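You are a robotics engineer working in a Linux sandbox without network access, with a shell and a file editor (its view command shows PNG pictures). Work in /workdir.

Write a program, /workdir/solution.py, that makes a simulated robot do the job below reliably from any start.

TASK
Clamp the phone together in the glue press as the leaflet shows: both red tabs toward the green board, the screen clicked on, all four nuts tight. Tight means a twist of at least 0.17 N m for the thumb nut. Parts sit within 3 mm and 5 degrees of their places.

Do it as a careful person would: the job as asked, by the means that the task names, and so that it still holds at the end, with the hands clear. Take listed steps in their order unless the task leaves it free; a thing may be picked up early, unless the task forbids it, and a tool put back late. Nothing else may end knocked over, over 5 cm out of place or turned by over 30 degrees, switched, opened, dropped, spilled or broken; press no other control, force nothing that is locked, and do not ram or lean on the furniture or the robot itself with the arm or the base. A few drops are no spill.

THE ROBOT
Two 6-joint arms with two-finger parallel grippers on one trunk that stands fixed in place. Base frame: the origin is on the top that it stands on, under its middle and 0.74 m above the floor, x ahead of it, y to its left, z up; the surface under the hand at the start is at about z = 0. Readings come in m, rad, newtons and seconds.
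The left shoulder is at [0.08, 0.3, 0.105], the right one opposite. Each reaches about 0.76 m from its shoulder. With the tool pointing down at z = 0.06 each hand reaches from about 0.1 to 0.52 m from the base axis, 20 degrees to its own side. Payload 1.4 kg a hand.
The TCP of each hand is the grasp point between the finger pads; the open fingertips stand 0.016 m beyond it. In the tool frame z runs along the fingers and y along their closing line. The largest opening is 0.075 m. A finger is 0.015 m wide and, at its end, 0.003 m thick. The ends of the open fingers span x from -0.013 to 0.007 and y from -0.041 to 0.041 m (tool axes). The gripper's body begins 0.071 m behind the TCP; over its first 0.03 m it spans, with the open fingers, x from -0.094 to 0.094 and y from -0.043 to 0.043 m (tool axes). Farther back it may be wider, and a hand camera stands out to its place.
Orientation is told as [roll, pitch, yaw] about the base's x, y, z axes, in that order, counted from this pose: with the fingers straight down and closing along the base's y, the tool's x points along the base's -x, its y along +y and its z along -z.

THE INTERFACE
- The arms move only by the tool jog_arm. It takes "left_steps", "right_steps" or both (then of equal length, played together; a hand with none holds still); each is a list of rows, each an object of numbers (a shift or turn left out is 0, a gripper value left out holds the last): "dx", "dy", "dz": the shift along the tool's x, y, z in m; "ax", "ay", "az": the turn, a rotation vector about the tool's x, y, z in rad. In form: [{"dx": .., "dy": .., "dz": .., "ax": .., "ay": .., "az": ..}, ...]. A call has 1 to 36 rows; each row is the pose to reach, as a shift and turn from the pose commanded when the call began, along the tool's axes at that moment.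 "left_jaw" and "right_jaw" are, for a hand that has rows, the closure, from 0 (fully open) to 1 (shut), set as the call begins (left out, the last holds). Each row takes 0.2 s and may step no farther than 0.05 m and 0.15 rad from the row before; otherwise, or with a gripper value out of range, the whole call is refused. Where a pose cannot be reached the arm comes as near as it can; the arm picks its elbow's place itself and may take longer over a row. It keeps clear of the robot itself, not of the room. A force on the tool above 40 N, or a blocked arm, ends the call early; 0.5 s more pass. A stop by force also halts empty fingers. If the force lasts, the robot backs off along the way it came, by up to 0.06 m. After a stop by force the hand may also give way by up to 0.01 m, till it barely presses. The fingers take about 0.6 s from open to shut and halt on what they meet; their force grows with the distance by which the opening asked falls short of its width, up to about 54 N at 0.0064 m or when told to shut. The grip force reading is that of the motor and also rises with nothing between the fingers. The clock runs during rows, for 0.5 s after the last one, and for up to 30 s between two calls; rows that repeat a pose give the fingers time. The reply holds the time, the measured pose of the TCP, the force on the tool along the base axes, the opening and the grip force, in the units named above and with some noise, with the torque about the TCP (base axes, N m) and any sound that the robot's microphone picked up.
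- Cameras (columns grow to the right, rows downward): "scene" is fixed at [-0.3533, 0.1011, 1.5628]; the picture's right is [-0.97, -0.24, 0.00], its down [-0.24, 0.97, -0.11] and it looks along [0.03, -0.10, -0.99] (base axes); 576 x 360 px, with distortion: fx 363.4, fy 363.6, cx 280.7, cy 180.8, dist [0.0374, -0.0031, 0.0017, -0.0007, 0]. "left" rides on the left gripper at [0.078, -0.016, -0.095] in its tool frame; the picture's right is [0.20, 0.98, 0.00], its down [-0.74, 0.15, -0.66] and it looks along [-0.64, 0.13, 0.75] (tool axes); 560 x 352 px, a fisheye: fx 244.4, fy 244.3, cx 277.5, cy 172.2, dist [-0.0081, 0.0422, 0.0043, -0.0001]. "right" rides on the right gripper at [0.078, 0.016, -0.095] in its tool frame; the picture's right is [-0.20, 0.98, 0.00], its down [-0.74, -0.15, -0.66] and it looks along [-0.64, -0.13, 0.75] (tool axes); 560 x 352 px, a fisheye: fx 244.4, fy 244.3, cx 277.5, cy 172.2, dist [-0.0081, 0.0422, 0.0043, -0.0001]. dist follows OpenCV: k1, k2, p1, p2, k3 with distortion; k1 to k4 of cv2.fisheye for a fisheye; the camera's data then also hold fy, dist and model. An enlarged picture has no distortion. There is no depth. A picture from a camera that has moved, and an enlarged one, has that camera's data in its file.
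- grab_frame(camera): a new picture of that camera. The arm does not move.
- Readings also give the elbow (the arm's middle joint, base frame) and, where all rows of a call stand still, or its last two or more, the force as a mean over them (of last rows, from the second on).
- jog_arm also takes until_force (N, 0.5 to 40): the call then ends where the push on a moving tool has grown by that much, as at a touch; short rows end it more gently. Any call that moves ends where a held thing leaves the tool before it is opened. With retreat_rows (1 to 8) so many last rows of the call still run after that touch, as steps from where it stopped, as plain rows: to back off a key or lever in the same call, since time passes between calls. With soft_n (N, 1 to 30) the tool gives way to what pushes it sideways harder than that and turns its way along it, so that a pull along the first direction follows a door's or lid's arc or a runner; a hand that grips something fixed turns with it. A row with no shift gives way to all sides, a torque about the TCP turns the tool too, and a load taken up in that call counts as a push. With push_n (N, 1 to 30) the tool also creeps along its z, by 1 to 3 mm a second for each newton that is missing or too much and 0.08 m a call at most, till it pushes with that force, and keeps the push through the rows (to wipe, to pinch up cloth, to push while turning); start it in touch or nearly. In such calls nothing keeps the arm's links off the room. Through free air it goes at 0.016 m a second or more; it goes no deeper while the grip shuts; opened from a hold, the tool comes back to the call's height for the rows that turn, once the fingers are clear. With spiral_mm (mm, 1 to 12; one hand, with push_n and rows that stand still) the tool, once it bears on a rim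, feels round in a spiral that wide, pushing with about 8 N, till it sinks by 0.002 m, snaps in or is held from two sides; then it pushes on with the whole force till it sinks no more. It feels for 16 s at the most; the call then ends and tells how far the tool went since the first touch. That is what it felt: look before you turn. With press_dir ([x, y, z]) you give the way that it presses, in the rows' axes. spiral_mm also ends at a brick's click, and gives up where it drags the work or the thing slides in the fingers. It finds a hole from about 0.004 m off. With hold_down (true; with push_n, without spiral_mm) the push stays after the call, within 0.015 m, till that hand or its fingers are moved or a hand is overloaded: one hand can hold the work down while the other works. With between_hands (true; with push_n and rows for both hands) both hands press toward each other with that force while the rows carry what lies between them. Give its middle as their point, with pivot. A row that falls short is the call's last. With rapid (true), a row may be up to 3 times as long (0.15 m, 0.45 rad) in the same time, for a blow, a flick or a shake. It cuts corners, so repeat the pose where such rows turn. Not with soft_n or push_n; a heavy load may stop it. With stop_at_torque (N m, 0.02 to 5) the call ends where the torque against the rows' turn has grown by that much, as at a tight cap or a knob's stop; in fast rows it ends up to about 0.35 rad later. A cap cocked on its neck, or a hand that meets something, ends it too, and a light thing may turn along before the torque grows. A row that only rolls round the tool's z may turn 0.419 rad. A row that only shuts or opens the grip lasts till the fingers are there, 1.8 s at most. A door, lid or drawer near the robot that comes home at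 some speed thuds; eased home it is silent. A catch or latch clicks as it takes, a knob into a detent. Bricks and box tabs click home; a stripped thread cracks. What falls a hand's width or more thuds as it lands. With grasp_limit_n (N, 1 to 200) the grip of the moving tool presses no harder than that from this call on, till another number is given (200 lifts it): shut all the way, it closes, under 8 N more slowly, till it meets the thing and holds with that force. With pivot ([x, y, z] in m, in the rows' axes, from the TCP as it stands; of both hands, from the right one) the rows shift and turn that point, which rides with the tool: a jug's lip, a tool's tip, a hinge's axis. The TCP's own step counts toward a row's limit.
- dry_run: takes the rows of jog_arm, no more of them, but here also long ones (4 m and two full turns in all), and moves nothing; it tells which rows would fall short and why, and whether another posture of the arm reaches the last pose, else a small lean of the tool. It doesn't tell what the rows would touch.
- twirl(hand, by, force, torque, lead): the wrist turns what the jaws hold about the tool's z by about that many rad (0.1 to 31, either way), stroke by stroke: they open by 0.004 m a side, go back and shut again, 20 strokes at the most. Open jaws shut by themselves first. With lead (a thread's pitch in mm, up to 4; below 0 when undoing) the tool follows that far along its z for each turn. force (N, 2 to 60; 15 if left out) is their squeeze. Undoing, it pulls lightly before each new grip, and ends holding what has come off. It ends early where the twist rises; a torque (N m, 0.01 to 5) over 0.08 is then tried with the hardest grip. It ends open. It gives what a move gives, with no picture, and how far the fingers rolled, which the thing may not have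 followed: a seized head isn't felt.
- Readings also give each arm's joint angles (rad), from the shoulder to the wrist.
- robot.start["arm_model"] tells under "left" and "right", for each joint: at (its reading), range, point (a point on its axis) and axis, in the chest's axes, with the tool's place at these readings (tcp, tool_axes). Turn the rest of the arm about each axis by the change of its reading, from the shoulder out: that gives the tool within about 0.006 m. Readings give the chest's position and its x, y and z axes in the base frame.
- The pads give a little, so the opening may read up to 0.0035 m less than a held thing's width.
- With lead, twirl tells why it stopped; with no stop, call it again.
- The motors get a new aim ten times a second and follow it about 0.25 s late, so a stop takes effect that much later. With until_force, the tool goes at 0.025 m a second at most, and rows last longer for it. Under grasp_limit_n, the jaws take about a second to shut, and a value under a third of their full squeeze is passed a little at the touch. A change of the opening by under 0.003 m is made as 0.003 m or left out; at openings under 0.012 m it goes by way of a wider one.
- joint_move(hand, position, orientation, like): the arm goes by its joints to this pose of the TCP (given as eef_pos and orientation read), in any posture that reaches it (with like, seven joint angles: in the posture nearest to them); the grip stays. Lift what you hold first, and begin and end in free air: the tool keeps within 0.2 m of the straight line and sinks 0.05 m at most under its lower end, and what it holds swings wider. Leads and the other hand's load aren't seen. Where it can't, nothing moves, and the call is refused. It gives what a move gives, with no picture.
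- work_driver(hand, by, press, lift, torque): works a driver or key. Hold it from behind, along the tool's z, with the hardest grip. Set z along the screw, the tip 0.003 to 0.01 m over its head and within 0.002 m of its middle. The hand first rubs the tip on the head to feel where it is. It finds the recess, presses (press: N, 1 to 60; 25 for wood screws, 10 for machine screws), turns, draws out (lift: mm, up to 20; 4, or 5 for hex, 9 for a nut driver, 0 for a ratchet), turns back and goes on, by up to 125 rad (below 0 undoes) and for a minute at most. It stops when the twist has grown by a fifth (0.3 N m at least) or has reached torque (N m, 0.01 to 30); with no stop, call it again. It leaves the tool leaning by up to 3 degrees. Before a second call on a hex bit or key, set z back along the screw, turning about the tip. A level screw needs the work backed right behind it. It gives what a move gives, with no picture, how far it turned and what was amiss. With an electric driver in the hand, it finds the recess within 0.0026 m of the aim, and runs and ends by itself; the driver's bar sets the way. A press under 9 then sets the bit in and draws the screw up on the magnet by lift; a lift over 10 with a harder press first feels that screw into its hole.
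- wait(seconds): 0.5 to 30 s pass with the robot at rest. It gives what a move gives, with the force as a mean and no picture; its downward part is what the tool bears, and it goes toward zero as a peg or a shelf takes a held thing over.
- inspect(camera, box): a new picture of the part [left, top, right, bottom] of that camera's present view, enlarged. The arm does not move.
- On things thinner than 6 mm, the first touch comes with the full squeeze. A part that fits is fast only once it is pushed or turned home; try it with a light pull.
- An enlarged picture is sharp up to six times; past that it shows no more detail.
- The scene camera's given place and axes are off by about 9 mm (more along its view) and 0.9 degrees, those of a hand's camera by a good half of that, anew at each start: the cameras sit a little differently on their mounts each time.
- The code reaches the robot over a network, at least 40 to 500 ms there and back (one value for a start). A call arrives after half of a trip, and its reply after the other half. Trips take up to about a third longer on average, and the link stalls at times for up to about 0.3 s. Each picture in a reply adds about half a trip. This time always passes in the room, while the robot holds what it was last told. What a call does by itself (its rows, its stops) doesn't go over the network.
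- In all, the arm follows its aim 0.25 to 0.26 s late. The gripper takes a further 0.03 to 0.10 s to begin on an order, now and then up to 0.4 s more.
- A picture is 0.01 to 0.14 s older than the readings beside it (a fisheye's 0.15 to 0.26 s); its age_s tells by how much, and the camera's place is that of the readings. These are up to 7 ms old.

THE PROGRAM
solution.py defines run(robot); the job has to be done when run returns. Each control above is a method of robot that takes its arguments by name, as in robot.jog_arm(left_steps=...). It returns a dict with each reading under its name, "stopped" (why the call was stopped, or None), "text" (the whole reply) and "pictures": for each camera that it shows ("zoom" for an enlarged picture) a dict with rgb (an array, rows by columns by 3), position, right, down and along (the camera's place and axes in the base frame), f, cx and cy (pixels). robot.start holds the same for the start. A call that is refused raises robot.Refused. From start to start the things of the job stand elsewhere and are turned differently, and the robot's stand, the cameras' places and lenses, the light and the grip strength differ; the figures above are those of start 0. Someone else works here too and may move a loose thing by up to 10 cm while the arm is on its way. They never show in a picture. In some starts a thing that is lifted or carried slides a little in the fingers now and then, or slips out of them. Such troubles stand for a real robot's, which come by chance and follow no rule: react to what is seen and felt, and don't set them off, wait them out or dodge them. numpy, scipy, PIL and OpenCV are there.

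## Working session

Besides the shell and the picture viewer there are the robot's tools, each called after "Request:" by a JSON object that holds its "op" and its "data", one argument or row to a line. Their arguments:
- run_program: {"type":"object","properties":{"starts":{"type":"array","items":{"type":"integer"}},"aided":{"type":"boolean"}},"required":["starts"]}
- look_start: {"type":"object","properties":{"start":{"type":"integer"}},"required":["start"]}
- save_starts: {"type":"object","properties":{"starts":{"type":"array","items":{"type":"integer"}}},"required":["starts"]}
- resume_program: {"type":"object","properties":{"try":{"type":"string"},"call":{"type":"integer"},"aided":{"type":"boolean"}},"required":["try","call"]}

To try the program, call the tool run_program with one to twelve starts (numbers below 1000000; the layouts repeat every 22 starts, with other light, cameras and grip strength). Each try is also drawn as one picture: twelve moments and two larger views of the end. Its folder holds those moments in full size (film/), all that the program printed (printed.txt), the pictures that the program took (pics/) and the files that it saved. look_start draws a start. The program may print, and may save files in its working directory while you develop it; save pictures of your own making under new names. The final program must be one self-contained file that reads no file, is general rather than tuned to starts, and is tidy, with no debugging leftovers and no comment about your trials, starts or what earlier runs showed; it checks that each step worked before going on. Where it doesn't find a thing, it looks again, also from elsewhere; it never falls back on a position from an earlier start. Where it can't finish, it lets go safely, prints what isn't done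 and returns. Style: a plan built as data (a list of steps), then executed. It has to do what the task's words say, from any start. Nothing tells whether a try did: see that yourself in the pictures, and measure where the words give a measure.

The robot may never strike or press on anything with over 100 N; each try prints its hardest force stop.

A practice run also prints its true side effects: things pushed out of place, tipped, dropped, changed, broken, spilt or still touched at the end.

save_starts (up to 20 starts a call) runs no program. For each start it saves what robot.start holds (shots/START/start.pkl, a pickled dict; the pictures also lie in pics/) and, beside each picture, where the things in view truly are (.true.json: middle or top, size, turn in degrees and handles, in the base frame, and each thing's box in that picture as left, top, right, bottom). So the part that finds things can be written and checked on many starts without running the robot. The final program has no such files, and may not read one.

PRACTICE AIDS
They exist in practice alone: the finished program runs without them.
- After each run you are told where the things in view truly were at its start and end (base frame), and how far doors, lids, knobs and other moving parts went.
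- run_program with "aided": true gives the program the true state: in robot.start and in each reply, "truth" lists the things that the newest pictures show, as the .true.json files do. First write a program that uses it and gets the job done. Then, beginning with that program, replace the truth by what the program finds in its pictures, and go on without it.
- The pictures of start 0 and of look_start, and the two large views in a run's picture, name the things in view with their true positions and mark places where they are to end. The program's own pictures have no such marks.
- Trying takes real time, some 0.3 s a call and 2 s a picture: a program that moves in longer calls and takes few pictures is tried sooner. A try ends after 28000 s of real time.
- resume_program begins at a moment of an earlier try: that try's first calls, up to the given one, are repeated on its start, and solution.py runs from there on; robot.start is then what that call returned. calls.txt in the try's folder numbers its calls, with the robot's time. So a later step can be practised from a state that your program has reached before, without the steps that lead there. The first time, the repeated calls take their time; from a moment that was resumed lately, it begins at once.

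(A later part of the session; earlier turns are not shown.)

```bash
cd /workdir && ls dev tmp runs && wc -l dev/p*.py && cat dev/build.sh dev/wrap.py dev/e7.py
```

```text
dev:
base.py
build.sh
e1.py
e2.py
e3.py
e4.py
e5.py
e6.py
e7.py
ed.py
lab.py
p0_geom.py
p1_model.py
p2_parts.py
p3_vision.py
p4_arm.py
p5_bench.py
p6_grasp.py
p7_work.py
rec.py
wrap.py

runs:
002_start1
003_start0
004_start0
005_start0
006_start0
007_start22
008_start12
008_start19
008_start7
008_start9
009_start12
010_start0
010_start12

tmp:
a.png
b.png
base1.py
base2.py
base_poses.pkl
base_poses2.pkl
bp.py
cal1.py
cal2.py
cal3.py
det0.py
dump.py
fing.py
fing2.py
fing3.py
m_left0.png
m_left1.png
m_right0.png
m_right1.png
m_scene0.png
m_scene1.png
mont.py
o1.py
o2.py
parts1.py
parts2.pkl
parts2.py
plot.py
reach.py
rec_010_start0.pkl
rec_010_start12.pkl
steps.py
sv12.pkl
sv9.pkl
t1.py
t2.py
t3.py
t4.py
t5.py
t6.py
t7.py
t8.py
t9.py
tile.py
   98 dev/p0_geom.py
  129 dev/p1_model.py
  122 dev/p2_parts.py
  310 dev/p3_vision.py
  230 dev/p4_arm.py
  307 dev/p5_bench.py
  148 dev/p6_grasp.py
  228 dev/p7_work.py
 1572 total
#!/bin/sh
cd /workdir; cat dev/p[0-9]*.py dev/wrap.py "$@" > solution.py; python -c "import ast;ast.parse(open('solution.py').read())"

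# ================= development wrapper (not part of the solution)
import pickle as _pk, time as _tm, os as _os, zlib as _zl, traceback as _tb
np.set_printoptions(precision=4, suppress=True, linewidth=170)
def _pack(r):
    r = dict(r)
    if r.get('pictures'):
        r['pictures'] = {k: {**p, 'rgb': cv2.imencode('.png', p['rgb'])[1]} for k, p in r['pictures'].items()}
    return r
def _unpack(r):
    r = dict(r)
    if r.get('pictures'):
        r['pictures'] = {k: {**p, 'rgb': cv2.imdecode(p['rgb'], 1)} for k, p in r['pictures'].items()}
    return r
class EndOfLog(BaseException): pass
class Logged:
    def __init__(s, robot, old=None, upto=None):
        s.real, s.old, s.upto, s.log, s.t0 = robot, old, upto, [], _tm.time()
        s.start = _unpack(old[0][2]) if old else robot.start
        s.Refused = getattr(robot, 'Refused', ValueError)
        s.log.append(('start', {}, _pack(s.start), 0)); s.t = 0; s.last = s.start
    def __getattr__(s, name):
        def call(**kw):
            n = len(s.log)
            if s.old and n < len(s.old) and (s.upto is None or n <= s.upto):
                if s.old[n][0] != name: print('REPLAY DIVERGES at', n, name, s.old[n][0]); raise EndOfLog()
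                s.log.append(s.old[n]); r = s.old[n][2]
                if isinstance(r, str): raise s.Refused(r)
                r = _unpack(r)
            elif s.real is None: raise EndOfLog()
            else:
                try: r = getattr(s.real, name)(**kw)
                except s.Refused as e:
                    s.log.append((name, kw, str(e), _tm.time() - s.t0)); print('#%d REFUSED' % n, e); raise
                s.log.append((name, kw, _pack(r), _tm.time() - s.t0))
            s.t = r.get('t', s.t)
            if 't' in r: s.last = r
            odd = [l for l in r.get('text', '').split('\n') if l and not l.startswith(('t:', 'left_', 'right_', 'chest', 'left joints', 'right joints'))]
            if (odd or r.get('stopped')) and name not in ('inspect', 'grab_frame'): print('#%d' % n, name, r.get('stopped'), ' | '.join(odd)[:400])
            return r
        return call
    def save(s): _pk.dump(s.log, open('log.pkl', 'wb'))
def say(*a):
    print('[#%d t=%.0f r=%.0f]' % (len(ROBOT.log) - 1, ROBOT.t, _tm.time() - ROBOT.t0), *a)
def mm(step): return (np.asarray(step) * [1e3, 1e3, 1e3, 57.3, 57.3, 57.3]).round(2)
def logged_run(robot, job, old=None, upto=None):
    global ROBOT
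    ROBOT = Logged(robot, old, upto)
    try: job(ROBOT)
    except EndOfLog: print('end of log')
    except Exception: _tb.print_exc(file=__import__('sys').stdout)
    finally:
        say('end')
        if robot is not None: ROBOT.save()
def job(robot):
    global W
    W = w = Worker(robot); w.get_ready()
    for seat in make_seats()[:5]:
        say('=====', seat.kind.name)
        w.fit_part(seat)
def run(robot): logged_run(robot, job)
```

```bash
cd /workdir && cat dev/p0_geom.py dev/p1_model.py dev/p2_parts.py
```

```text
"""Assemble the phone in the glue press, step by step as the leaflet shows.

Every part has a small solid model whose edges are fitted to the pictures. The press is the
reference: each picture of it also refines a model of the errors in that arm's readings.
Poses are 4 x 4 matrices in the robot's base frame; lengths are in m unless they are marked mm.
"""
import functools
import itertools
import random

import cv2
import numpy as np
from scipy.spatial import ConvexHull
from scipy.spatial.transform import Rotation

MM = 0.001
HANDS = ("left", "right")
DOWN = np.diag([-1.0, 1.0, -1.0])


class Trouble(Exception):
    """Something did not work as planned."""


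# ---------------------------------------------------------------- poses

def rotation(vector):
    return cv2.Rodrigues(np.asarray(vector, float))[0]


def rotation_vector(matrix):
    return cv2.Rodrigues(np.ascontiguousarray(matrix[:3, :3]))[0].ravel()


def nearest_rotation(matrix):
    left, _, right = np.linalg.svd(matrix)
    return left @ right


def frame(position=(0, 0, 0), axes=None):
    pose = np.eye(4)
    pose[:3, 3] = position
    if axes is not None:
        pose[:3, :3] = axes
    return pose


def flat(x=0.0, y=0.0, z=0.0, yaw=0.0):
    return frame((x, y, z), rotation((0, 0, yaw)))


def inverse(pose):
    return frame(-pose[:3, :3].T @ pose[:3, 3], pose[:3, :3].T)


def carry(pose, points):
    return np.asarray(points) @ pose[:3, :3].T + pose[:3, 3]


def nudged(pose, step):
    """The pose shifted, and turned about its own origin, along the outer axes."""
    return frame(pose[:3, 3] + step[:3], rotation(step[3:]) @ pose[:3, :3])


def gap(pose, origin):
    """The step that nudges origin onto pose."""
    return np.r_[pose[:3, 3] - origin[:3, 3], rotation_vector(pose[:3, :3] @ origin[:3, :3].T)]


def moving_with(point, pose):
    """The matrix that turns a nudge of the pose into the nudge of a point that rides on it."""
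    return np.block([[np.eye(3), np.cross(point - pose[:3, 3], np.eye(3))], [np.zeros((3, 3)), np.eye(3)]])


def raised(pose, height):
    return flat(z=height) @ pose


def yaw_of(pose):
    return np.arctan2(pose[1, 0], pose[0, 0])


def wrapped(angle, turn=2 * np.pi):
    return (angle + turn / 2) % turn - turn / 2


def tilt_of(pose):
    return np.arccos(np.clip(abs(pose[2, 2]), 0, 1))


def norm(vector):
    return np.linalg.norm(vector, axis=-1)


def unit(vector):
    return vector / np.maximum(norm(vector), 1e-12)[..., None]


# ---------------------------------------------------------------- solid models

class Solid:
    """A convex piece, given by its corners in mm.

    edges tells which of its edges pictures show well: "outline", "upper" (the outline without
    its foot), "top" (the rim of its upper face) or "none". A solid that is not opaque is only a
    mark on another one.
    """

    def __init__(self, corners, colour, edges="outline", opaque=True):
        self.corners = np.array(corners, float) * MM
        self.colour, self.edges, self.opaque = colour, edges, opaque
        self.hull = ConvexHull(self.corners)
        self.planes = np.unique(self.hull.equations.round(7), axis=0)

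    def edge_list(self):
        """Each edge as its two ends and the normals of the two faces that meet there."""
        normals = self.hull.equations[:, :3]
        for face, corners in enumerate(self.hull.simplices):
            for k, other in enumerate(self.hull.neighbors[face]):
                first, second = normals[face], normals[other]
                if self.edges == "top":
                    wanted = first[2] > 0.9999 >= second[2]
                else:
                    wanted = self.edges != "none" and face < other and first @ second < 0.99999
                    wanted &= self.edges == "outline" or min(first[2], second[2]) > -0.9
                if wanted:
                    yield *self.corners[np.delete(corners, k)], first, second


class Model:
    """Solids joined to one rigid thing, with points sampled along their edges."""

    def __init__(self, solids, spacing=2.0):
        self.solids = solids
        opaque = [s for s in solids if s.opaque]
        self.planes = np.vstack([s.planes for s in opaque])
        self.first_plane = np.cumsum([0] + [len(s.planes) for s in opaque[:-1]])
        self.solid_colours = np.array([s.colour for s in opaque])
        self.corners = np.vstack([s.corners for s in opaque])
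        self.low, self.high = self.corners.min(0), self.corners.max(0)
        self.middle = (self.low + self.high) / 2
        self.radius = norm(self.corners - self.middle).max()
        rows, colours = [], []
        for index, solid in enumerate(solids):
            for a, b, first, second in solid.edge_list():
                length = norm(b - a)
                count = max(1, int(length / MM / spacing)) if length > 0.25 * spacing * MM else 0
                inward = [np.cross(n, b - a) / length for n in (first, second)]
                inward = [d * -np.sign(d @ n) for d, n in zip(inward, (second, first))]
                for share in (np.arange(count) + 0.5) / max(count, 1):
                    rows.append(np.r_[a + share * (b - a), (b - a) / length, first, second,
                                      inward[0], inward[1], solid.edges == "top", index])
                    colours.append(solid.colour)
        rows = np.array(rows).reshape(-1, 20)
        self.points, self.tangents = rows[:, 0:3], rows[:, 3:6]
        self.normals, self.inward = (rows[:, 6:9], rows[:, 9:12]), (rows[:, 12:15], rows[:, 15:18])
        self.rim, self.owner, self.colours = rows[:, 18] > 0, rows[:, 19].astype(int), np.array(colours)
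        shell = np.vstack([self.corners, self.points])
        self.shell = shell[np.unique(np.round(shell / (3 * MM)), axis=0, return_index=True)[1]]

    def cast(self, eye, rays):
        """For rays from eye (own frame): the way to the first hit in ray lengths, and its colour."""
        slope = (rays @ self.planes[:, :3].T).astype(np.float32)
        slope[slope == 0] = 1e-12
        way = -(self.planes[:, :3] @ eye + self.planes[:, 3]).astype(np.float32) / slope
        enter = np.maximum.reduceat(np.where(slope < 0, way, -np.inf), self.first_plane, axis=1)
        leave = np.minimum.reduceat(np.where(slope > 0, way, np.inf), self.first_plane, axis=1)
        enter[(enter > leave) | (enter <= 0)] = np.inf
        return enter.min(1), self.solid_colours[enter.argmin(1)]

    def distance(self, points):
        """At least how far each point (own frame) is from the solids; below zero inside."""
        outside = points @ self.planes[:, :3].T + self.planes[:, 3]
        return np.maximum.reduceat(outside, self.first_plane, axis=1).min(1)


def clearance(first, first_pose, second, second_pose):
    """About how far two models are apart, up to 0.08 m; below zero where they overlap."""
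    least = 0.08
    between = inverse(second_pose) @ first_pose
    for model, other, pose in ((first, second, between), (second, first, inverse(between))):
        points = carry(pose, model.shell)
        points = points[np.all((points > other.low - least) & (points < other.high + least), axis=1)]
        least = other.distance(points).min(initial=least)
    return least


def rectangle(length, width, x=0.0, y=0.0, round_by=0.0):
    centres = [(x + sx * (length / 2 - round_by), y + sy * (width / 2 - round_by))
               for sx, sy in ((1, 1), (-1, 1), (-1, -1), (1, -1))]
    if not round_by:
        return np.array(centres)
    return np.array([np.add(c, round_by * np.array([np.cos(a), np.sin(a)]))
                     for k, c in enumerate(centres) for a in (k + np.linspace(0, 1, 6)) * np.pi / 2])


def octagon(length, width, cut):
    return np.vstack([rectangle(length, width - 2 * cut), rectangle(length - 2 * cut, width)])


def circle(diameter, x=0.0, y=0.0, sides=16):
    angles = np.arange(sides) * 2 * np.pi / sides
    radius = diameter / (1 + np.cos(np.pi / sides))
    return np.c_[x + radius * np.cos(angles), y + radius * np.sin(angles)]


def layers(*outlines):
    """Corners from (outline, height) pairs."""
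    return np.vstack([np.c_[outline, np.full(len(outline), z)] for outline, z in outlines])


def prism(outline, bottom, top, colour, edges="outline"):
    return Solid(layers((outline, bottom), (outline, top)), colour, edges)


def slab(length, width, bottom, top, round_by, colour, edges="outline"):
    """A box whose upper and upright edges are rounded."""
    turns = np.array([0, 0.4, 0.7, 1]) * np.pi / 2
    insets, drops = round_by * (1 - np.cos(turns)), round_by * (1 - np.sin(turns))
    rings = [(octagon(length - 2 * i, width - 2 * i, 0.6 * round_by), top - d) for i, d in zip(insets, drops)]
    return Solid(layers((rings[0][0], bottom), *rings), colour, edges)


def mark(outline, height, colour):
    return Solid(layers((outline, height), (outline, height + 0.02)), colour, "top", opaque=False)


# ---------------------------------------------------------------- the things of the job

SIGNS = tuple(itertools.product((1, -1), repeat=2))
STUD_X, STUD_Y, PIN_X, PIN_Y = 36.0, 47.05, 72.8, 22.0
PHONE_LENGTH, TIP = 124.0, 16.0


def peg(width, tip_width, x, y, bottom, neck, top, colour="steel", edges="upper"):
    shaft, tip = circle(width, x, y), circle(tip_width, x, y)
    return Solid(layers((shaft, bottom), (shaft, neck), (tip, top)), colour, edges)


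def press_solids():
    yield slab(200, 125, 0, 12, 2.7, "blue", "upper")
    yield slab(92, 42.1, 12, 19.9, 1.2, "black")
    for sx, sy in SIGNS:
        yield mark(circle(9, 90 * sx, 53.1 * sy), 12.05, "steel")
        yield peg(4.6, 2.8, PIN_X * sx, PIN_Y * sy, 12, 19.1, 22.1)
        yield peg(5.5, 4.1, STUD_X * sx, STUD_Y * sy, 12, 58.35, 59.05)


def stop_solids():
    wall = [(-9.7, 0), (-9.7, 26), (8.3, 26), (10.2, 22), (10.2, 0)]
    ear = [(37.85, 0), (37.85, 26), (31.9, 26), (30, 22), (30, 0)]
    yield Solid([(x, y, z) for x in (-37.85, 37.85) for y, z in wall], "orange")
    for side in (1, -1):
        yield Solid([(side * x, y, z) for y in (10.2, 22.1) for x, z in ear], "orange")
        yield mark(circle(5.6, side * PIN_Y, 0), 26, "hole")


def body_solids():
    yield prism(rectangle(PHONE_LENGTH, 58.6, round_by=8.15), 0, 1.3, "black", "none")
    for side in (1, -1):
        yield prism(rectangle(108, 2.2, y=28.2 * side), 0, 6.5, "steel", "none")
        yield prism(rectangle(2.2, 43, x=60.9 * side), 0, 6.5, "steel", "none")
    yield mark(rectangle(PHONE_LENGTH, 58.6, round_by=8.15), 6.5, "rim")
    yield mark(rectangle(119.6, 54.2, round_by=5.9), 6.5, "inside")
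    yield mark(rectangle(33.5, 50.6, 39.05), 3.5, "green")


def battery_solids():
    yield prism(rectangle(65, 36.1), 0, 4.4, "black")
    yield mark(rectangle(14.2, 18.4, 25.4), 4.4, "red")


def screen_solids():
    yield prism(rectangle(PHONE_LENGTH, 58.1, round_by=7.6), 0, 1.9, "black")
    yield mark(rectangle(14.4, 18.35, 47), 2.1, "red")


def plate_solids():
    yield prism(rectangle(123, 58.1), 0, 6, "steel", "none")
    yield mark(rectangle(123, 58.1), 6, "grey")
    yield prism(circle(11.7), 6, 14.4, "black", "upper")
    yield peg(17.7, 15.7, 0, 0, 14.4, 25.4, 26.4, "black", "outline")


def bar_solids():
    yield prism(rectangle(120, 17.8), 0, 10.1, "red")
    for side in (1, -1):
        yield mark(circle(7.3, side * STUD_Y, 0), 10.1, "hole")


def nut_solids():
    yield prism(circle(14), 0, 3.6, "steel", "none")
    yield prism(circle(23.6, sides=24), 3.6, 14, "brass")
    yield mark(circle(6.6), 14, "hole")


class Kind:
    """A sort of thing. Lengths are in mm, and the fingers close along the thing's own y.

    colours are those that it is found by; the first shows as a patch of about that area around
    spot. symmetry tells how often it fits in a full turn (0: round). The fingers squeeze it
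    with that many newtons where it has that width, with their tips at that height over its foot.
    """

    def __init__(self, name, solids, colours, spot, area, symmetry, width=0.0, tips=0.0, squeeze=0.0,
                 round_grip=False, spacing=1.5):
        self.name, self.model = name, Model(list(solids), spacing)
        self.colours, self.spot, self.area = colours, np.array(spot) * MM, area * MM ** 2
        self.symmetry, self.round_grip = symmetry, round_grip
        self.width, self.tips, self.squeeze = width * MM, tips * MM, squeeze
        self.patch = np.vstack([solid.corners for solid in self.model.solids if solid.colour == colours[0]])


PRESS = Kind("glue press", press_solids(), ("blue",), (0, 0, 12), 21000, 2, spacing=2.0)
LEAFLET = Kind("leaflet", [Solid(layers((rectangle(420, 193), 0), (rectangle(420, 2, y=39), 265)), "grey")],
               ("grey",), (0, 0, 130), 80000, 2, spacing=6.0)
STOP = Kind("end stop", stop_solids(), ("orange",), (0, 2, 20), 2200, 1, 19.9, 8, 45)
BODY = Kind("phone body", body_solids(), ("green", "inside"), (39, 0, 3.5), 1100, 1, 58.6, 1.2, 25)
BATTERY = Kind("battery", battery_solids(), ("red", "black"), (25.4, 0, 4.4), 260, 1, 36.1, 0.8, 25)
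SCREEN = Kind("screen", screen_solids(), ("red", "black"), (47, 0, 2), 260, 1, 58.1, -1.5, 20)
PAD = Kind("pad", [slab(122, 56.9, 0, 7.8, 1.5, "green")], ("green",), (0, 0, 7), 7000, 2, 56.9, 1.5, 15)
PLATE = Kind("pressure plate", plate_solids(), ("black", "grey"), (0, 0, 20), 330, 2, 17.7, 11, 45, True)
BAR = Kind("clamp bar", bar_solids(), ("red",), (0, 0, 8), 2400, 2, 17.8, 1.2, 50)
NUT = Kind("thumb nut", nut_solids(), ("brass",), (0, 0, 11), 500, 0, 23.6, 3, 30, True, spacing=1.0)
STOCK = {STOP: 2, BODY: 1, BATTERY: 1, SCREEN: 1, PAD: 1, PLATE: 1, BAR: 2, NUT: 4}


def finger_section(height, front, back, inner, outer, opening, side):
    return [(x, side * (opening / 2 + y), TIP - height) for x in (front, back) for y in (inner, outer)]


@functools.lru_cache(maxsize=None)
def hand_model(opening, tips_only=False):
    """The gripper in its tool frame, opened by that many mm."""
    sections = [(0, 5.5, -4.3, 0.1, 2.2), (1, 6, -5.5, -0.2, 2.6), (21, 6.4, -23.3, 0.05, 5.9),
                (42, 8, -39, 1, 13), (62, 10, -66, 3, 23), (76, 12, -96, 3, 26)]
    solids = []
    for side in (1, -1):
        rings = [finger_section(*section, opening, side) for section in sections]
        solids.append(Solid(rings[0] + rings[1] + rings[2], "black", "upper"))
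        if not tips_only:
            solids += [Solid(lower + upper, "black") for lower, upper in zip(rings[2:], rings[3:])]
    if tips_only:
        return Model(solids, 0.7)
    solids += [prism(rectangle(110, 124, -41), -100, -60, "black"), prism(rectangle(34, 64, 80), -116, -90, "black"),
               prism(circle(76, -44, sides=8), -150, -100, "black"), prism(circle(140, -44, sides=8), -280, -150, "black")]
    return Model(solids, 3.0)
```

```bash
cd /workdir && cat dev/p3_vision.py
```

```text
# ---------------------------------------------------------------- pictures

HUES = {"red": (357, 13, 0.5), "orange": (24, 10, 0.6), "brass": (45, 11, 0.56),
        "green": (130, 35, 0.3), "blue": (224, 19, 0.27)}
SHADES = {*HUES, "black", "inside", "grey"}
TABLE_COLOUR = np.array([165, 155, 130], np.float32)


def ramp(value, low, high):
    return np.clip((value - low) / (high - low), 0, 1)


class View:
    """One picture, with its colours scaled by balance, where its camera stood, and what rides on that."""

    def __init__(self, picture, pose, balance=1.0, riders=()):
        self.image = cv2.GaussianBlur(picture["rgb"].astype(np.float32) * np.float32(balance), (0, 0), 0.7)
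        self.f, self.centre = picture["f"], np.array([picture["cx"], picture["cy"]]) - 0.5
        self.fisheye = picture["dist"] if picture.get("model") == "fisheye" else None
        self.pose, self.riders = pose, riders
        self.size = np.array(self.image.shape[1::-1])
        self.hsv = cv2.cvtColor(self.image, cv2.COLOR_RGB2HSV)
        self.shades = {}

    def pixels(self, plane):
        """Pixels of points on the plane at unit distance before the camera."""
        if self.fisheye is not None:
            plane = fisheye_bend(plane, self.fisheye)
        return plane * self.f + self.centre

    def project(self, points):
        local = carry(inverse(self.pose), points)
        return self.pixels(local[..., :2] / np.maximum(local[..., 2:], 1e-4))

    def at_height(self, pixels, height):
        """The points at that height which these pixels show."""
        plane = (pixels - self.centre) / self.f
        if self.fisheye is not None:
            table = np.tan(np.linspace(0, 1.4, 200))
            bent = fisheye_bend(table[:, None], self.fisheye)[:, 0]
            plane = unit(plane) * np.interp(norm(plane), bent, table)[..., None]
        rays = plane @ self.pose[:3, :2].T + self.pose[:3, 2]
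        return self.pose[:3, 3] + rays * (height - self.pose[2, 3]) / np.minimum(rays[..., 2:], -1e-3)

    def scale(self, point):
        """Pixels to a metre of level ground near that point."""
        origin, *steps = self.project(point + MM * np.array([[0, 0, 0], [1, 0, 0], [0, 1, 0]]))
        return np.sqrt(abs(np.linalg.det(steps - origin))) / MM

    def shows(self, pixels, margin=2):
        inside = np.all((pixels > margin) & (pixels < self.size - 1 - margin), axis=-1)
        return inside if self.fisheye is None else inside & (norm(pixels - self.centre) < 1.12 * self.f)

    def shade(self, colour):
        """How much each pixel looks like that colour, from 0 to 1."""
        if colour not in self.shades:
            hue, saturation, value = np.moveaxis(self.hsv, 2, 0)
            if colour in HUES:
                middle, spread, least = HUES[colour]
                shade = (ramp(np.abs(wrapped(hue - middle, 360)), spread * 1.2, spread * 0.8)
                         * ramp(saturation, least - 0.08, least + 0.08) * ramp(value, 18, 30))
            elif colour == "black":
                shade = ramp(value, 75, 50) * ramp(saturation * value, 24, 14)
            elif colour == "inside":
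                shade = ramp(value, 105, 75) * ramp(saturation * value, 40, 25)
            elif colour == "grey":
                warmth = (self.image[..., 0] - self.image[..., 2]) / np.maximum(value, 1)
                shade = ramp(value, 60, 85) * ramp(saturation, 0.3, 0.2) * ramp(warmth, 0.14, 0.08)
            else:
                shade = (ramp(np.abs(hue - 42), 30, 20) * ramp(np.abs(saturation - 0.27), 0.22, 0.16)
                         * ramp(value, 45, 65))
            self.shades[colour] = shade.astype(np.float32)
        return self.shades[colour]


def camera_pose(picture):
    return frame(picture["position"], nearest_rotation(np.c_[picture["right"], picture["down"], picture["along"]]))


def colour_balance(picture):
    """The scaling that gives the table in this picture its standard colour."""
    view = View(picture, camera_pose(picture))
    pixels = view.project(table_grid(0.01))
    pixels = pixels[view.shows(pixels)][None]
    (hue, saturation, value), colours = sample(view.hsv, pixels)[0].T, sample(view.image, pixels)[0]
    warm = (np.abs(hue - 45) < 45) & (saturation < 0.5) & (value > 0.6 * np.percentile(value, 70))
    return TABLE_COLOUR / np.median(colours[warm] if warm.sum() > 50 else colours, axis=0)


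def table_grid(step):
    """Points on the part of the table where the hands can work."""
    x, y = np.meshgrid(np.arange(0.0, 0.55, step), np.arange(-0.54, 0.54, step))
    return np.c_[x.ravel(), y.ravel(), np.zeros(x.size)]


def fisheye_bend(plane, dist):
    radius = np.maximum(norm(plane), 1e-9)
    angle = np.arctan(radius)
    return plane * (angle * np.polyval([*dist[::-1], 1], angle ** 2) / radius)[..., None]


def sample(image, pixels):
    pixels = pixels.astype(np.float32)
    return cv2.remap(image, pixels[..., 0], pixels[..., 1], cv2.INTER_LINEAR, borderMode=cv2.BORDER_REPLICATE)


def first_hits(camera, plane, scene):
    """Depth and colour of what the rays through these points meet first; scene holds (model, pose)."""
    rays = np.c_[plane, np.ones(len(plane))]
    depth, colour = np.full(len(rays), np.inf), np.full(len(rays), "", "U8")
    for model, pose in scene:
        local = inverse(pose) @ camera
        eye, turned = local[:3, 3], rays @ local[:3, :3].T
        near = np.flatnonzero(norm(np.cross(unit(turned), model.middle - eye)) < model.radius)
        if len(near):
            way, met = model.cast(eye, turned[near])
            closer = way < depth[near]
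            depth[near[closer]], colour[near[closer]] = way[closer], met[closer]
    return depth, colour


def visible_edges(view, model, pose, scene):
    """The model's edge points that the view should show: index, place and outward normal."""
    local = inverse(view.pose) @ pose
    eye = inverse(local)[:3, 3]
    facing = [np.sum(n * unit(eye - model.points), 1) for n in model.normals]
    index = np.flatnonzero(np.where(model.rim, facing[0] > 0.15, (facing[0] > 0) != (facing[1] > 0)))
    points = carry(local, model.points[index])
    plane = points[:, :2] / np.maximum(points[:, 2:], 1e-4)
    keep = (points[:, 2] > 0.02) & view.shows(view.pixels(plane), 4)
    index, points, plane = index[keep], points[keep], plane[keep]

    def seen(directions):
        turned = directions @ local[:3, :3].T
        return turned[:, :2] - plane * turned[:, 2:]

    along = seen(model.tangents[index])
    normal = unit(along[:, ::-1] * [1, -1])
    inward = np.where((facing[0][index] > 0)[:, None], model.inward[0][index], model.inward[1][index])
    normal *= -np.sign(np.sum(normal * seen(inward), 1))[:, None]
    side = normal * 2.5 / view.f
    depth, colour = first_hits(view.pose, np.vstack([plane, plane + side, plane - side]), [(model, pose)])
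    depth, colour = depth.reshape(3, -1), colour.reshape(3, -1)
    keep = (depth[0] > points[:, 2] - 1.5 * MM) & (norm(along) > 0.2)
    keep &= model.rim[index] & (colour[1] != model.colours[index]) | ~model.rim[index] & (
        (colour[1] != model.colours[index]) & (depth[1] > points[:, 2] - 8 * MM))
    scene = [*scene, *((rider, view.pose @ place) for rider, place in view.riders)]
    if scene:
        depth, colour = first_hits(view.pose, np.vstack([plane + 2 * side, plane - 2 * side]), scene)
        keep &= depth.reshape(2, -1).min(0) > points[:, 2] - 1.5 * MM
        keep &= colour[:len(plane)] != model.colours[index]
    return index[keep], plane[keep], normal[keep]


def match_edges(view, model, pose, scene, reach):
    """Looks up to reach pixels across each visible edge point for that edge in the picture.

    Gives the points' indices, their normals, how far out the edge lies and how clear it is.
    """
    index, plane, normal = visible_edges(view, model, pose, scene)
    if not len(index):
        return index, normal, np.zeros(0), np.zeros(0)
    steps = np.arange(-reach - 4, reach + 5)
    pixels = view.pixels(plane[:, None] + normal[:, None] * steps[:, None] / view.f)
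    profile = sample(view.image, pixels)
    change = np.zeros(profile.shape[:2])
    change[:, 1:-1] = norm(profile[:, 2:] - profile[:, :-2]) / 2
    score = change / (change + 0.08 * norm(profile) + 3)
    for colour in set(model.colours[index]) & SHADES:
        rows = model.colours[index] == colour
        shade = sample(view.shade(colour), pixels[rows])
        fall = np.zeros(shade.shape)
        fall[:, 4:-4] = (shade[:, :-8] + shade[:, 1:-7] + shade[:, 2:-6]
                         - shade[:, 8:] - shade[:, 7:-1] - shade[:, 6:-2]) / 3
        score[rows] *= (0.12 if reach > 4 else 0.5) + np.maximum(fall, 0)
    peak = (change >= np.roll(change, 1, 1)) & (change > np.roll(change, -1, 1)) & (change > 1.5)
    score *= peak * view.shows(pixels, 1) * (np.abs(steps) <= reach) * np.exp(-0.5 * (steps / reach) ** 2)
    rows, best = np.arange(len(index)), np.clip(score.argmax(1), 1, len(steps) - 2)
    before, at, after = (change[rows, best + k] for k in (-1, 0, 1))
    offset = steps[best] + np.clip(0.5 * (before - after) / np.minimum(before - 2 * at + after, -1e-6), -0.5, 0.5)
    return index, normal, offset, np.minimum(score[rows, best] / 0.25, 1)


class Fit:
    """A fitted pose, with the share and number of edge points that agree, and its information matrix."""

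    def __init__(self, pose, support, count, information):
        self.pose, self.support, self.count, self.information = pose, support, count, information


def fit_pose(views, model, start, spread, scene=(), reaches=(12, 6, 3, 2), expected=None):
    """Moves the model from start until its edges lie on the pictures' edges.

    spread is how far the pose may lie from the expected one: six standard deviations along the
    outer axes, or a covariance matrix.
    """
    pose, expected = start, start if expected is None else expected
    prior = np.linalg.inv(spread) if np.ndim(spread) == 2 else np.diag(1 / np.square(spread))
    for reach in reaches:
        slopes, offsets, clarity = [], [], []
        for view in views:
            index, normal, offset, clear = match_edges(view, model, pose, scene, reach)
            world = carry(pose, model.points[index])
            local = carry(inverse(view.pose), world)
            pull = np.c_[normal, -np.sum(normal * local[:, :2], 1) / local[:, 2]] * view.f / local[:, 2:]
            pull = pull @ view.pose[:3, :3].T
            slopes.append(np.c_[pull, np.cross(world - pose[:3, 3], pull)])
            offsets.append(offset)
            clarity.append(clear)
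        slopes, offsets, clarity = np.vstack(slopes), np.concatenate(offsets), np.concatenate(clarity)
        step, rest = np.zeros(6), offsets
        for width in np.geomspace(reach * 1.5, max(1.2, reach * 0.35), 6):
            weight = clarity * np.maximum(1 - (rest / width) ** 2, 0) ** 2 / max(1.0, reach * 0.4) ** 2
            information = slopes.T @ (slopes * weight[:, None])
            step = np.linalg.solve(information + prior, slopes.T @ (weight * offsets) + prior @ gap(expected, pose))
            rest = offsets - slopes @ step
        pose = nudged(pose, step)
    agree = (np.abs(rest) < 1.3) & (clarity > 0.25)
    return Fit(pose, agree.sum() / max(len(agree), 1), int(agree.sum()), information)


def likeness(view, kind, pose, scene, probe, shifts=np.zeros((1, 2))):
    """How well the kind's colours end at its edges, from -1 to 1, for each shift in the picture."""
    index, plane, normal = visible_edges(view, kind.model, pose, scene)
    across = normal * max(2.6 / view.f, probe / norm(pose[:3, 3] - view.pose[:3, 3]))
    total = np.zeros(len(shifts))
    for colour in kind.colours:
        rows = np.flatnonzero(kind.model.colours[index] == colour)
        rows = rows[::len(rows) // 50 + 1]
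        if len(rows) > 5:
            inner, outer = (sample(view.shade(colour), view.pixels(plane[rows] + side * across[rows]) + shifts[:, None])
                            for side in (-1, 1))
            total += (inner - outer).mean(1)
    return total / len(kind.colours)


def patches(view, kind):
    """The outlines of patches that have the kind's first colour and about its size."""
    mask = (view.shade(kind.colours[0]) > 0.5).astype(np.uint8)
    count, labels, stats, centres = cv2.connectedComponentsWithStats(mask)
    for label in 1 + np.flatnonzero(stats[1:, cv2.CC_STAT_AREA] > 15):
        point = view.at_height(centres[label], kind.spot[2])
        area = stats[label, cv2.CC_STAT_AREA] / view.scale(point) ** 2
        steep = unit(view.pose[:3, 3] - point)[2] > 0.45
        if steep and -0.05 < point[0] < 0.62 and abs(point[1]) < 0.6 and 0.25 < area / kind.area < 5:
            yield cv2.convexHull(np.argwhere(labels == label)[:, ::-1].astype(np.int32))


def guesses(view, kind, outline, height, scene):
    """Level poses at that height for a thing whose spot lies within the outline, best first."""
    step = max(2 * MM, kind.model.radius / 22)
    middle = view.at_height(outline[:, 0].mean(0), height + kind.spot[2])
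    stride = max(1, int(step * view.scale(middle)))
    mask = cv2.fillConvexPoly(np.zeros(view.size[::-1], np.uint8), outline, 1)
    places = np.vstack([np.argwhere(mask[::stride, ::stride])[:, ::-1] * stride, outline[:1, 0]]).astype(float)
    turns = np.arange(0, 2 * np.pi / kind.symmetry, 2 * step / kind.model.radius) if kind.symmetry else [0.0]
    found = []
    for yaw in turns:
        scores = likeness(view, kind, flat(*middle, yaw) @ frame(-kind.spot), scene, 1.3 * step,
                          places - view.project(middle))
        for _ in range(STOCK.get(kind, 1)):
            best = scores.argmax()
            point = view.at_height(places[best], height + kind.spot[2])
            found.append((scores[best], flat(*point, yaw) @ frame(-kind.spot)))
            scores = np.where(norm(places - places[best]) < 8 * stride, -1, scores)
    return [pose for score, pose in sorted(found, key=lambda pair: -pair[0]) if score > 0.25]


def refit(view, kind, pose, scene, shift, turn, tilt=None):
    """Fits a thing that lies within about that shift and turn of the pose; None if it isn't there."""
    tilt = turn if tilt is None else tilt
    distance = norm(pose[:3, 3] - view.pose[:3, 3])
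    reach = int(np.clip(1.5 * np.hypot(shift, turn * kind.model.radius) * view.f / distance, 4, 40))
    reaches = [r for r in (reach, reach * 2 // 3, reach // 3) if r > 3] + [3, 2]
    spread = [shift] * 3 + [tilt, tilt, turn if kind.symmetry else 0.001]
    fit = fit_pose([view], kind.model, pose, spread, scene, reaches)
    fit.likeness = likeness(view, kind, fit.pose, scene, 1.5 * MM)[0]
    sharpness = min(1, view.scale(fit.pose[:3, 3]) * MM / 1.2)
    fit.merit = fit.count * (fit.support - 0.4) * fit.likeness * sharpness
    return fit if fit.support > 0.5 and fit.count > 15 and fit.likeness > 0.3 else None


def alike(kind, pose, other, shift, turn):
    """Whether two poses of a thing are the same but for that shift and turn."""
    step = gap(pose, other)
    yaw = wrapped(yaw_of(pose) - yaw_of(other), 2 * np.pi / kind.symmetry) if kind.symmetry else 0
    return norm(step[:3]) < shift and abs(yaw) < turn and norm(pose[:3, 2] - other[:3, 2]) < turn


def plainly_shows(view, kind, pose, scene):
    """Whether a thing in that pose would show large enough, from above, and mostly uncovered."""
    middle = carry(pose, kind.model.middle)
    if not view.shows(view.project(carry(pose, kind.spot)), 8) or unit(view.pose[:3, 3] - middle)[2] < 0.6:
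        return False
    edges = len(visible_edges(view, kind.model, pose, scene)[0])
    return view.scale(middle) * MM > 0.7 and edges > 0.15 * len(kind.model.points)


def detect(view, kind, scene, height=7 * MM, skip=lambda point: False):
    """Fits of the things of this kind that the view may show, best first; but not at points to skip."""
    found = []
    for outline in patches(view, kind):
        tried = []
        if all(map(skip, view.at_height(outline[:, 0], height + kind.spot[2]))):
            continue
        for pose in guesses(view, kind, outline, height, scene):
            if len(tried) < 2 + STOCK.get(kind, 1) and not any(alike(kind, pose, other, 0.012, 0.35) for other in tried):
                tried.append(pose)
                found.append(refit(view, kind, pose, scene, 5 * MM, 0.07))
    return sorted(filter(None, found), key=lambda fit: -fit.merit)
```

```bash
cd /workdir && cat dev/p4_arm.py
```

```text
# ---------------------------------------------------------------- one arm

JOINTS = [0, 1, 3, 4, 5, 6]
FRICTION = np.array([0.002, 0.0045, 0.003, 0.007, 0.01, 0.008])
SHAKE = np.array([0.008, 0.012, 0.012, 0.026, 0.03, 0.03])
# Joint offsets, joint gains, the arm's base and the camera's mount.
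ERROR_SPREAD = np.r_[[0.03] * 6, [0.01] * 6, 0.03, 0.03, 0.001, 0.002, 0.002, 0.015, 0.006, 0.006, 0.009, [0.012] * 3]
SIGHTING_NOISE = np.diag(np.square([0.0005] * 3 + [0.003] * 3))
LEVER = np.array([1, 1, 1, 0.05, 0.05, 0.05])
WIDEST = 0.075
ROW_KEYS = ("dx", "dy", "dz", "ax", "ay", "az")


class Arm:
    """An arm's kinematics, the errors of its readings, and its plain moves.

    Joint angles are always readings. chain gives the pose that is read with them; camera and tool
    give the true poses, as far as the errors are known.
    """

    def __init__(self, robot, hand):
        start, model = robot.start, robot.start["arm_model"][hand]
        chest = np.array(start["chest position"])
        self.robot, self.hand, self.side = robot, hand, 1 if hand == "left" else -1
        self.points, self.axes = np.array(model["point"])[JOINTS] + chest, unit(np.array(model["axis"])[JOINTS])
        self.home = np.array(model["at"])[JOINTS]
        self.lowest, self.highest = (np.array(model["range"])[JOINTS] + [0.04, -0.04]).T
        self.lowest[2] = 0.6
        self.tcp = frame(model["tcp"] + chest, nearest_rotation(np.array(model["tool_axes"]).T))
        self.read(start)
        self.command = self.chain(self.joints)[0]
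        self.mount = inverse(self.command) @ camera_pose(start["pictures"][hand])
        self.fingers = inverse(self.mount)
        self.balance = colour_balance(start["pictures"][hand])
        self.sightings, self.calibrated, self.parked = [], False, False
        self.load, self.grip = None, None
        self.spread = ERROR_SPREAD.copy()
        self.set_errors(np.zeros(len(ERROR_SPREAD)))

    # Kinematics

    def chain(self, joints):
        """The pose that is read at these joint angles, and its slope by each of them."""
        turned, shift, points, axes = np.eye(3), np.zeros(3), np.zeros((6, 3)), np.zeros((6, 3))
        for k, change in enumerate(joints - self.home):
            points[k], axes[k] = turned @ self.points[k] + shift, turned @ self.axes[k]
            turned = turned @ rotation(self.axes[k] * change)
            shift = points[k] - turned @ self.points[k]
        pose = frame(shift, turned) @ self.tcp
        return pose, np.vstack([np.cross(axes, pose[:3, 3] - points).T, axes.T])

    def set_errors(self, errors):
        self.errors = errors
        self.base, self.true_mount = nudged(np.eye(4), errors[12:18]), self.mount @ nudged(np.eye(4), errors[18:])

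    def flange(self, joints):
        pose, slopes = self.chain(joints + self.errors[:6] + self.errors[6:12] * (joints - self.home))
        return self.base @ pose, slopes

    def camera(self, joints=None):
        return self.flange(self.joints if joints is None else joints)[0] @ self.true_mount

    def tool(self, joints=None):
        return self.camera(joints) @ self.fingers

    def upper_arm(self, joints):
        """The places of the shoulder and the elbow."""
        swing, lift = (rotation(self.axes[k] * (joints[k] - self.home[k])) for k in (0, 1))
        shoulder = self.points[0] + swing @ (self.points[1] - self.points[0])
        return shoulder, shoulder + swing @ lift @ (self.points[2] - self.points[1])

    def azimuth(self, point):
        return np.arctan2(*(point - self.points[0])[1::-1])

    def nearest(self, goal, seed=None):
        """The joint angles that bring the tool as near to the pose as their ranges allow."""
        if seed is None:
            azimuth = self.azimuth(goal[:3, 3] - 0.044 * goal[:3, 0])
            roll = wrapped(yaw_of(goal[:3, :3] @ DOWN) - azimuth)
            seed = np.array([azimuth * self.axes[0, 2], 0.5, 1.4, 1.2, np.pi / 2, roll * self.axes[5, 2]])
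        joints, to_tool = np.clip(seed, self.lowest, self.highest), self.true_mount @ self.fingers
        for _ in range(16):
            flange, slopes = self.flange(joints)
            miss, slopes = gap(goal, flange @ to_tool) * LEVER, slopes * LEVER[:, None]
            for _ in range(3):
                step = np.linalg.solve(slopes.T @ slopes + 1e-6 * np.eye(6), slopes.T @ miss)
                held = (joints <= self.lowest) & (step < -1e-9) | (joints >= self.highest) & (step > 1e-9)
                if not held.any():
                    break
                slopes[:, held] = 0
            joints = np.clip(joints + step / max(1, np.abs(step).max() / 0.4), self.lowest, self.highest)
            if np.abs(step).max() < 2e-4:
                break
        return joints

    def solve(self, goal, seed=None):
        """The joint angles for a true pose of the tool, or None where it is out of reach."""
        joints = self.nearest(goal, seed)
        return joints if norm(gap(goal, self.tool(joints)) * LEVER) < 0.15 * MM else None

    def learn(self, seen, information, press):
        """Refines the errors from a fit of the press, made with the camera where it is believed to be."""
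        weight = np.linalg.inv(4 * np.linalg.inv(information + np.eye(6)) + SIGHTING_NOISE)
        self.sightings.append((self.joints, inverse(self.camera()) @ seen, weight))
        self.relearn(press)

    def relearn(self, press):
        for _ in range(3):
            normal, pull = np.diag(self.spread ** -2.0), -self.errors / self.spread ** 2
            for joints, relative, weight in self.sightings:
                flange, slopes = self.flange(joints)
                camera = flange @ self.true_mount
                seen = camera @ relative
                slopes = moving_with(seen[:3, 3], flange) @ slopes
                slopes = np.hstack([slopes, slopes * (joints - self.home), moving_with(seen[:3, 3], self.base),
                                    moving_with(seen[:3, 3], camera) @ np.kron(np.eye(2), camera[:3, :3])])
                miss = gap(press, seen)
                weight = weight / max(1, miss @ weight @ miss / 20)
                normal, pull = normal + slopes.T @ weight @ slopes, pull + slopes.T @ weight @ miss
            self.set_errors(self.errors + np.linalg.solve(normal, pull))

    # Readings and pictures

    def read(self, reply):
        """Takes the joint angles from a reply, sharpened by its finer reading of the pose."""
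        self.reply, self.opening = reply, reply[self.hand + "_gripper_width"]
        joints = np.array(reply[self.hand + "_joint angles"])[JOINTS]
        axes = Rotation.from_euler("xyz", reply[self.hand + "_orientation"]).as_matrix() @ DOWN
        pose, slopes = self.chain(joints)
        trust = np.array([8, 8, 8, 0.7, 0.7, 0.7])
        miss, slopes = gap(frame(reply[self.hand + "_eef_pos"], axes), pose) * trust, slopes * trust[:, None]
        self.joints = joints + np.linalg.solve(slopes.T @ slopes + np.eye(6), slopes.T @ miss)
        return reply

    def look(self, points=None):
        """A picture from this hand: all that it sees, or enlarged around the points."""
        riders = [(hand_model(round(self.opening / MM)), self.fingers)]
        if points is None:
            picture = self.robot.grab_frame(camera=self.hand)["pictures"][self.hand]
            return View(picture, self.camera(), self.balance, riders)
        whole = View(self.robot.start["pictures"][self.hand], self.camera())
        local = carry(inverse(whole.pose), points)
        plane = np.clip(local[:, :2] / np.maximum(local[:, 2:], 1e-3), -1.0, 1.0)
        middle, half = (plane.max(0) + plane.min(0)) / 2, max(0.15, np.ptp(plane, axis=0).max() / 2 * 1.06)
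        low, high = whole.pixels(middle + np.array([[-half, 0], [half, 0]]))
        row = np.clip((low[1] + high[1]) / 2, 8, whole.size[1] - 8)
        box = np.clip([low[0], row - 8, high[0], row + 8], 0, np.tile(whole.size, 2))
        picture = self.robot.inspect(camera=self.hand, box=[int(round(edge)) for edge in box])["pictures"]["zoom"]
        return View(picture, self.camera(), self.balance, riders)

    def find_fingers(self, views):
        """Fits the open fingertips, which stand still in the pictures while the background changes."""
        tips = hand_model(round(self.opening / MM), tips_only=True)
        bright = np.percentile([view.image for view in views], 85, axis=0)
        camera = frame(self.true_mount[:3, 3], self.mount[:3, :3])
        still = View({**self.robot.start["pictures"][self.hand], "rgb": bright}, camera)
        spread = [8 * MM] * 3 + [0.006] * 3
        fits = [fit_pose([still], tips, frame(np.multiply(shift, 8 * MM)), spread, (), (12, 8, 5, 3, 2), np.eye(4))
                for shift in itertools.product((0, 1, -1), repeat=3)]
        best = max(fits, key=lambda fit: fit.count)
        if best.support < 0.6:
            raise Trouble(f"the {self.hand} camera does not show its fingers")
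        self.fingers = inverse(camera) @ best.pose
        sharp = self.look(carry(self.tool(), tips.corners))
        sharp.pose, sharp.riders = camera, ()
        self.fingers = inverse(camera) @ fit_pose([still, sharp], tips, best.pose, spread, (), (5, 3, 2), np.eye(4)).pose
        self.mount = frame(inverse(self.fingers)[:3, 3], self.mount[:3, :3])
        self.spread[18:21], self.errors[18:21] = MM, 0

    def body(self, joints=None):
        """The hand and what it holds, as (model, pose) pairs."""
        tool = self.tool(joints)
        held = [(self.load.kind.model, tool @ self.grip)] if self.load else []
        return [(hand_model(round(self.opening / MM)), tool)] + held

    # Moves

    def play(self, path, **options):
        """Commands each of these joint angles for a row. Returns whether no stop ended that."""
        poses = [self.chain(joints)[0] for joints in path]
        rows = []
        for before, pose in zip([self.command] + poses, poses):
            step = gap(pose, before)
            count = int(max(norm(step[:3]) / 0.047, norm(step[3:]) / 0.145)) + 1
            rows += [nudged(before, step * (k + 1) / count) for k in range(count)]
        for first in range(0, len(rows), 36):
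            steps = [gap(inverse(self.command) @ pose, np.eye(4)) for pose in rows[first:first + 36]]
            options[self.hand + "_steps"] = [dict(zip(ROW_KEYS, map(float, step))) for step in steps]
            self.read(self.robot.jog_arm(**options))
            self.command = rows[first:first + 36][-1]
            if self.reply["stopped"]:
                self.forget_command()
                return False
        return True

    def forget_command(self):
        """After a move that the robot ended by itself, its command is taken to be where it stands."""
        self.command = self.chain(self.joints)[0]

    def jaw(self, opening, **options):
        return {self.hand + "_jaw": float(np.clip(1 - opening / WIDEST, 0, 1)), **options}

    def lead(self, goal, start=None):
        """The command that brings each joint from start to the goal in spite of its friction."""
        return goal + FRICTION * np.clip((goal - (self.joints if start is None else start)) / 0.002, -1, 1)

    def glide(self, goal, stride=3 * MM, **options):
        """Goes slowly and straight to these joint angles. Returns the tool's remaining gap to them."""
        count = int(norm(gap(self.tool(goal), self.tool()) * LEVER) / stride) + 1
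        end = self.lead(goal)
        self.play([end + (self.joints - goal) * (count - k - 1) / count for k in range(count)] + [end] * 2, **options)
        return gap(self.tool(goal), self.tool())

    def shift_jaws(self, opening, **options):
        """Opens or shuts the fingers while the arm holds its command."""
        self.read(self.robot.jog_arm(**{self.hand + "_steps": [{"dz": 0.0}] * 2}, **self.jaw(opening, **options)))

    def settle(self, goal, shake=SHAKE, tolerance=0.6 * MM, tries=3):
        """Comes to rest at these joint angles, with a dying shake that frees the joints' friction."""
        swings = [goal + shake * size * (-1) ** k for k, size in enumerate(np.linspace(1, 0.28, 6))]
        for _ in range(tries):
            if not self.play([joints for joints in swings for _ in range(2)] + [goal] * 3):
                raise Trouble("the hand met something")
            miss = gap(self.chain(goal)[0], self.chain(self.joints)[0])
            size = norm(miss * LEVER)
            self.command = nudged(self.command, -miss * np.interp(size, [0.5 * MM, 2 * MM], [0.3, 0.9]))
            if size < tolerance:
                return
```

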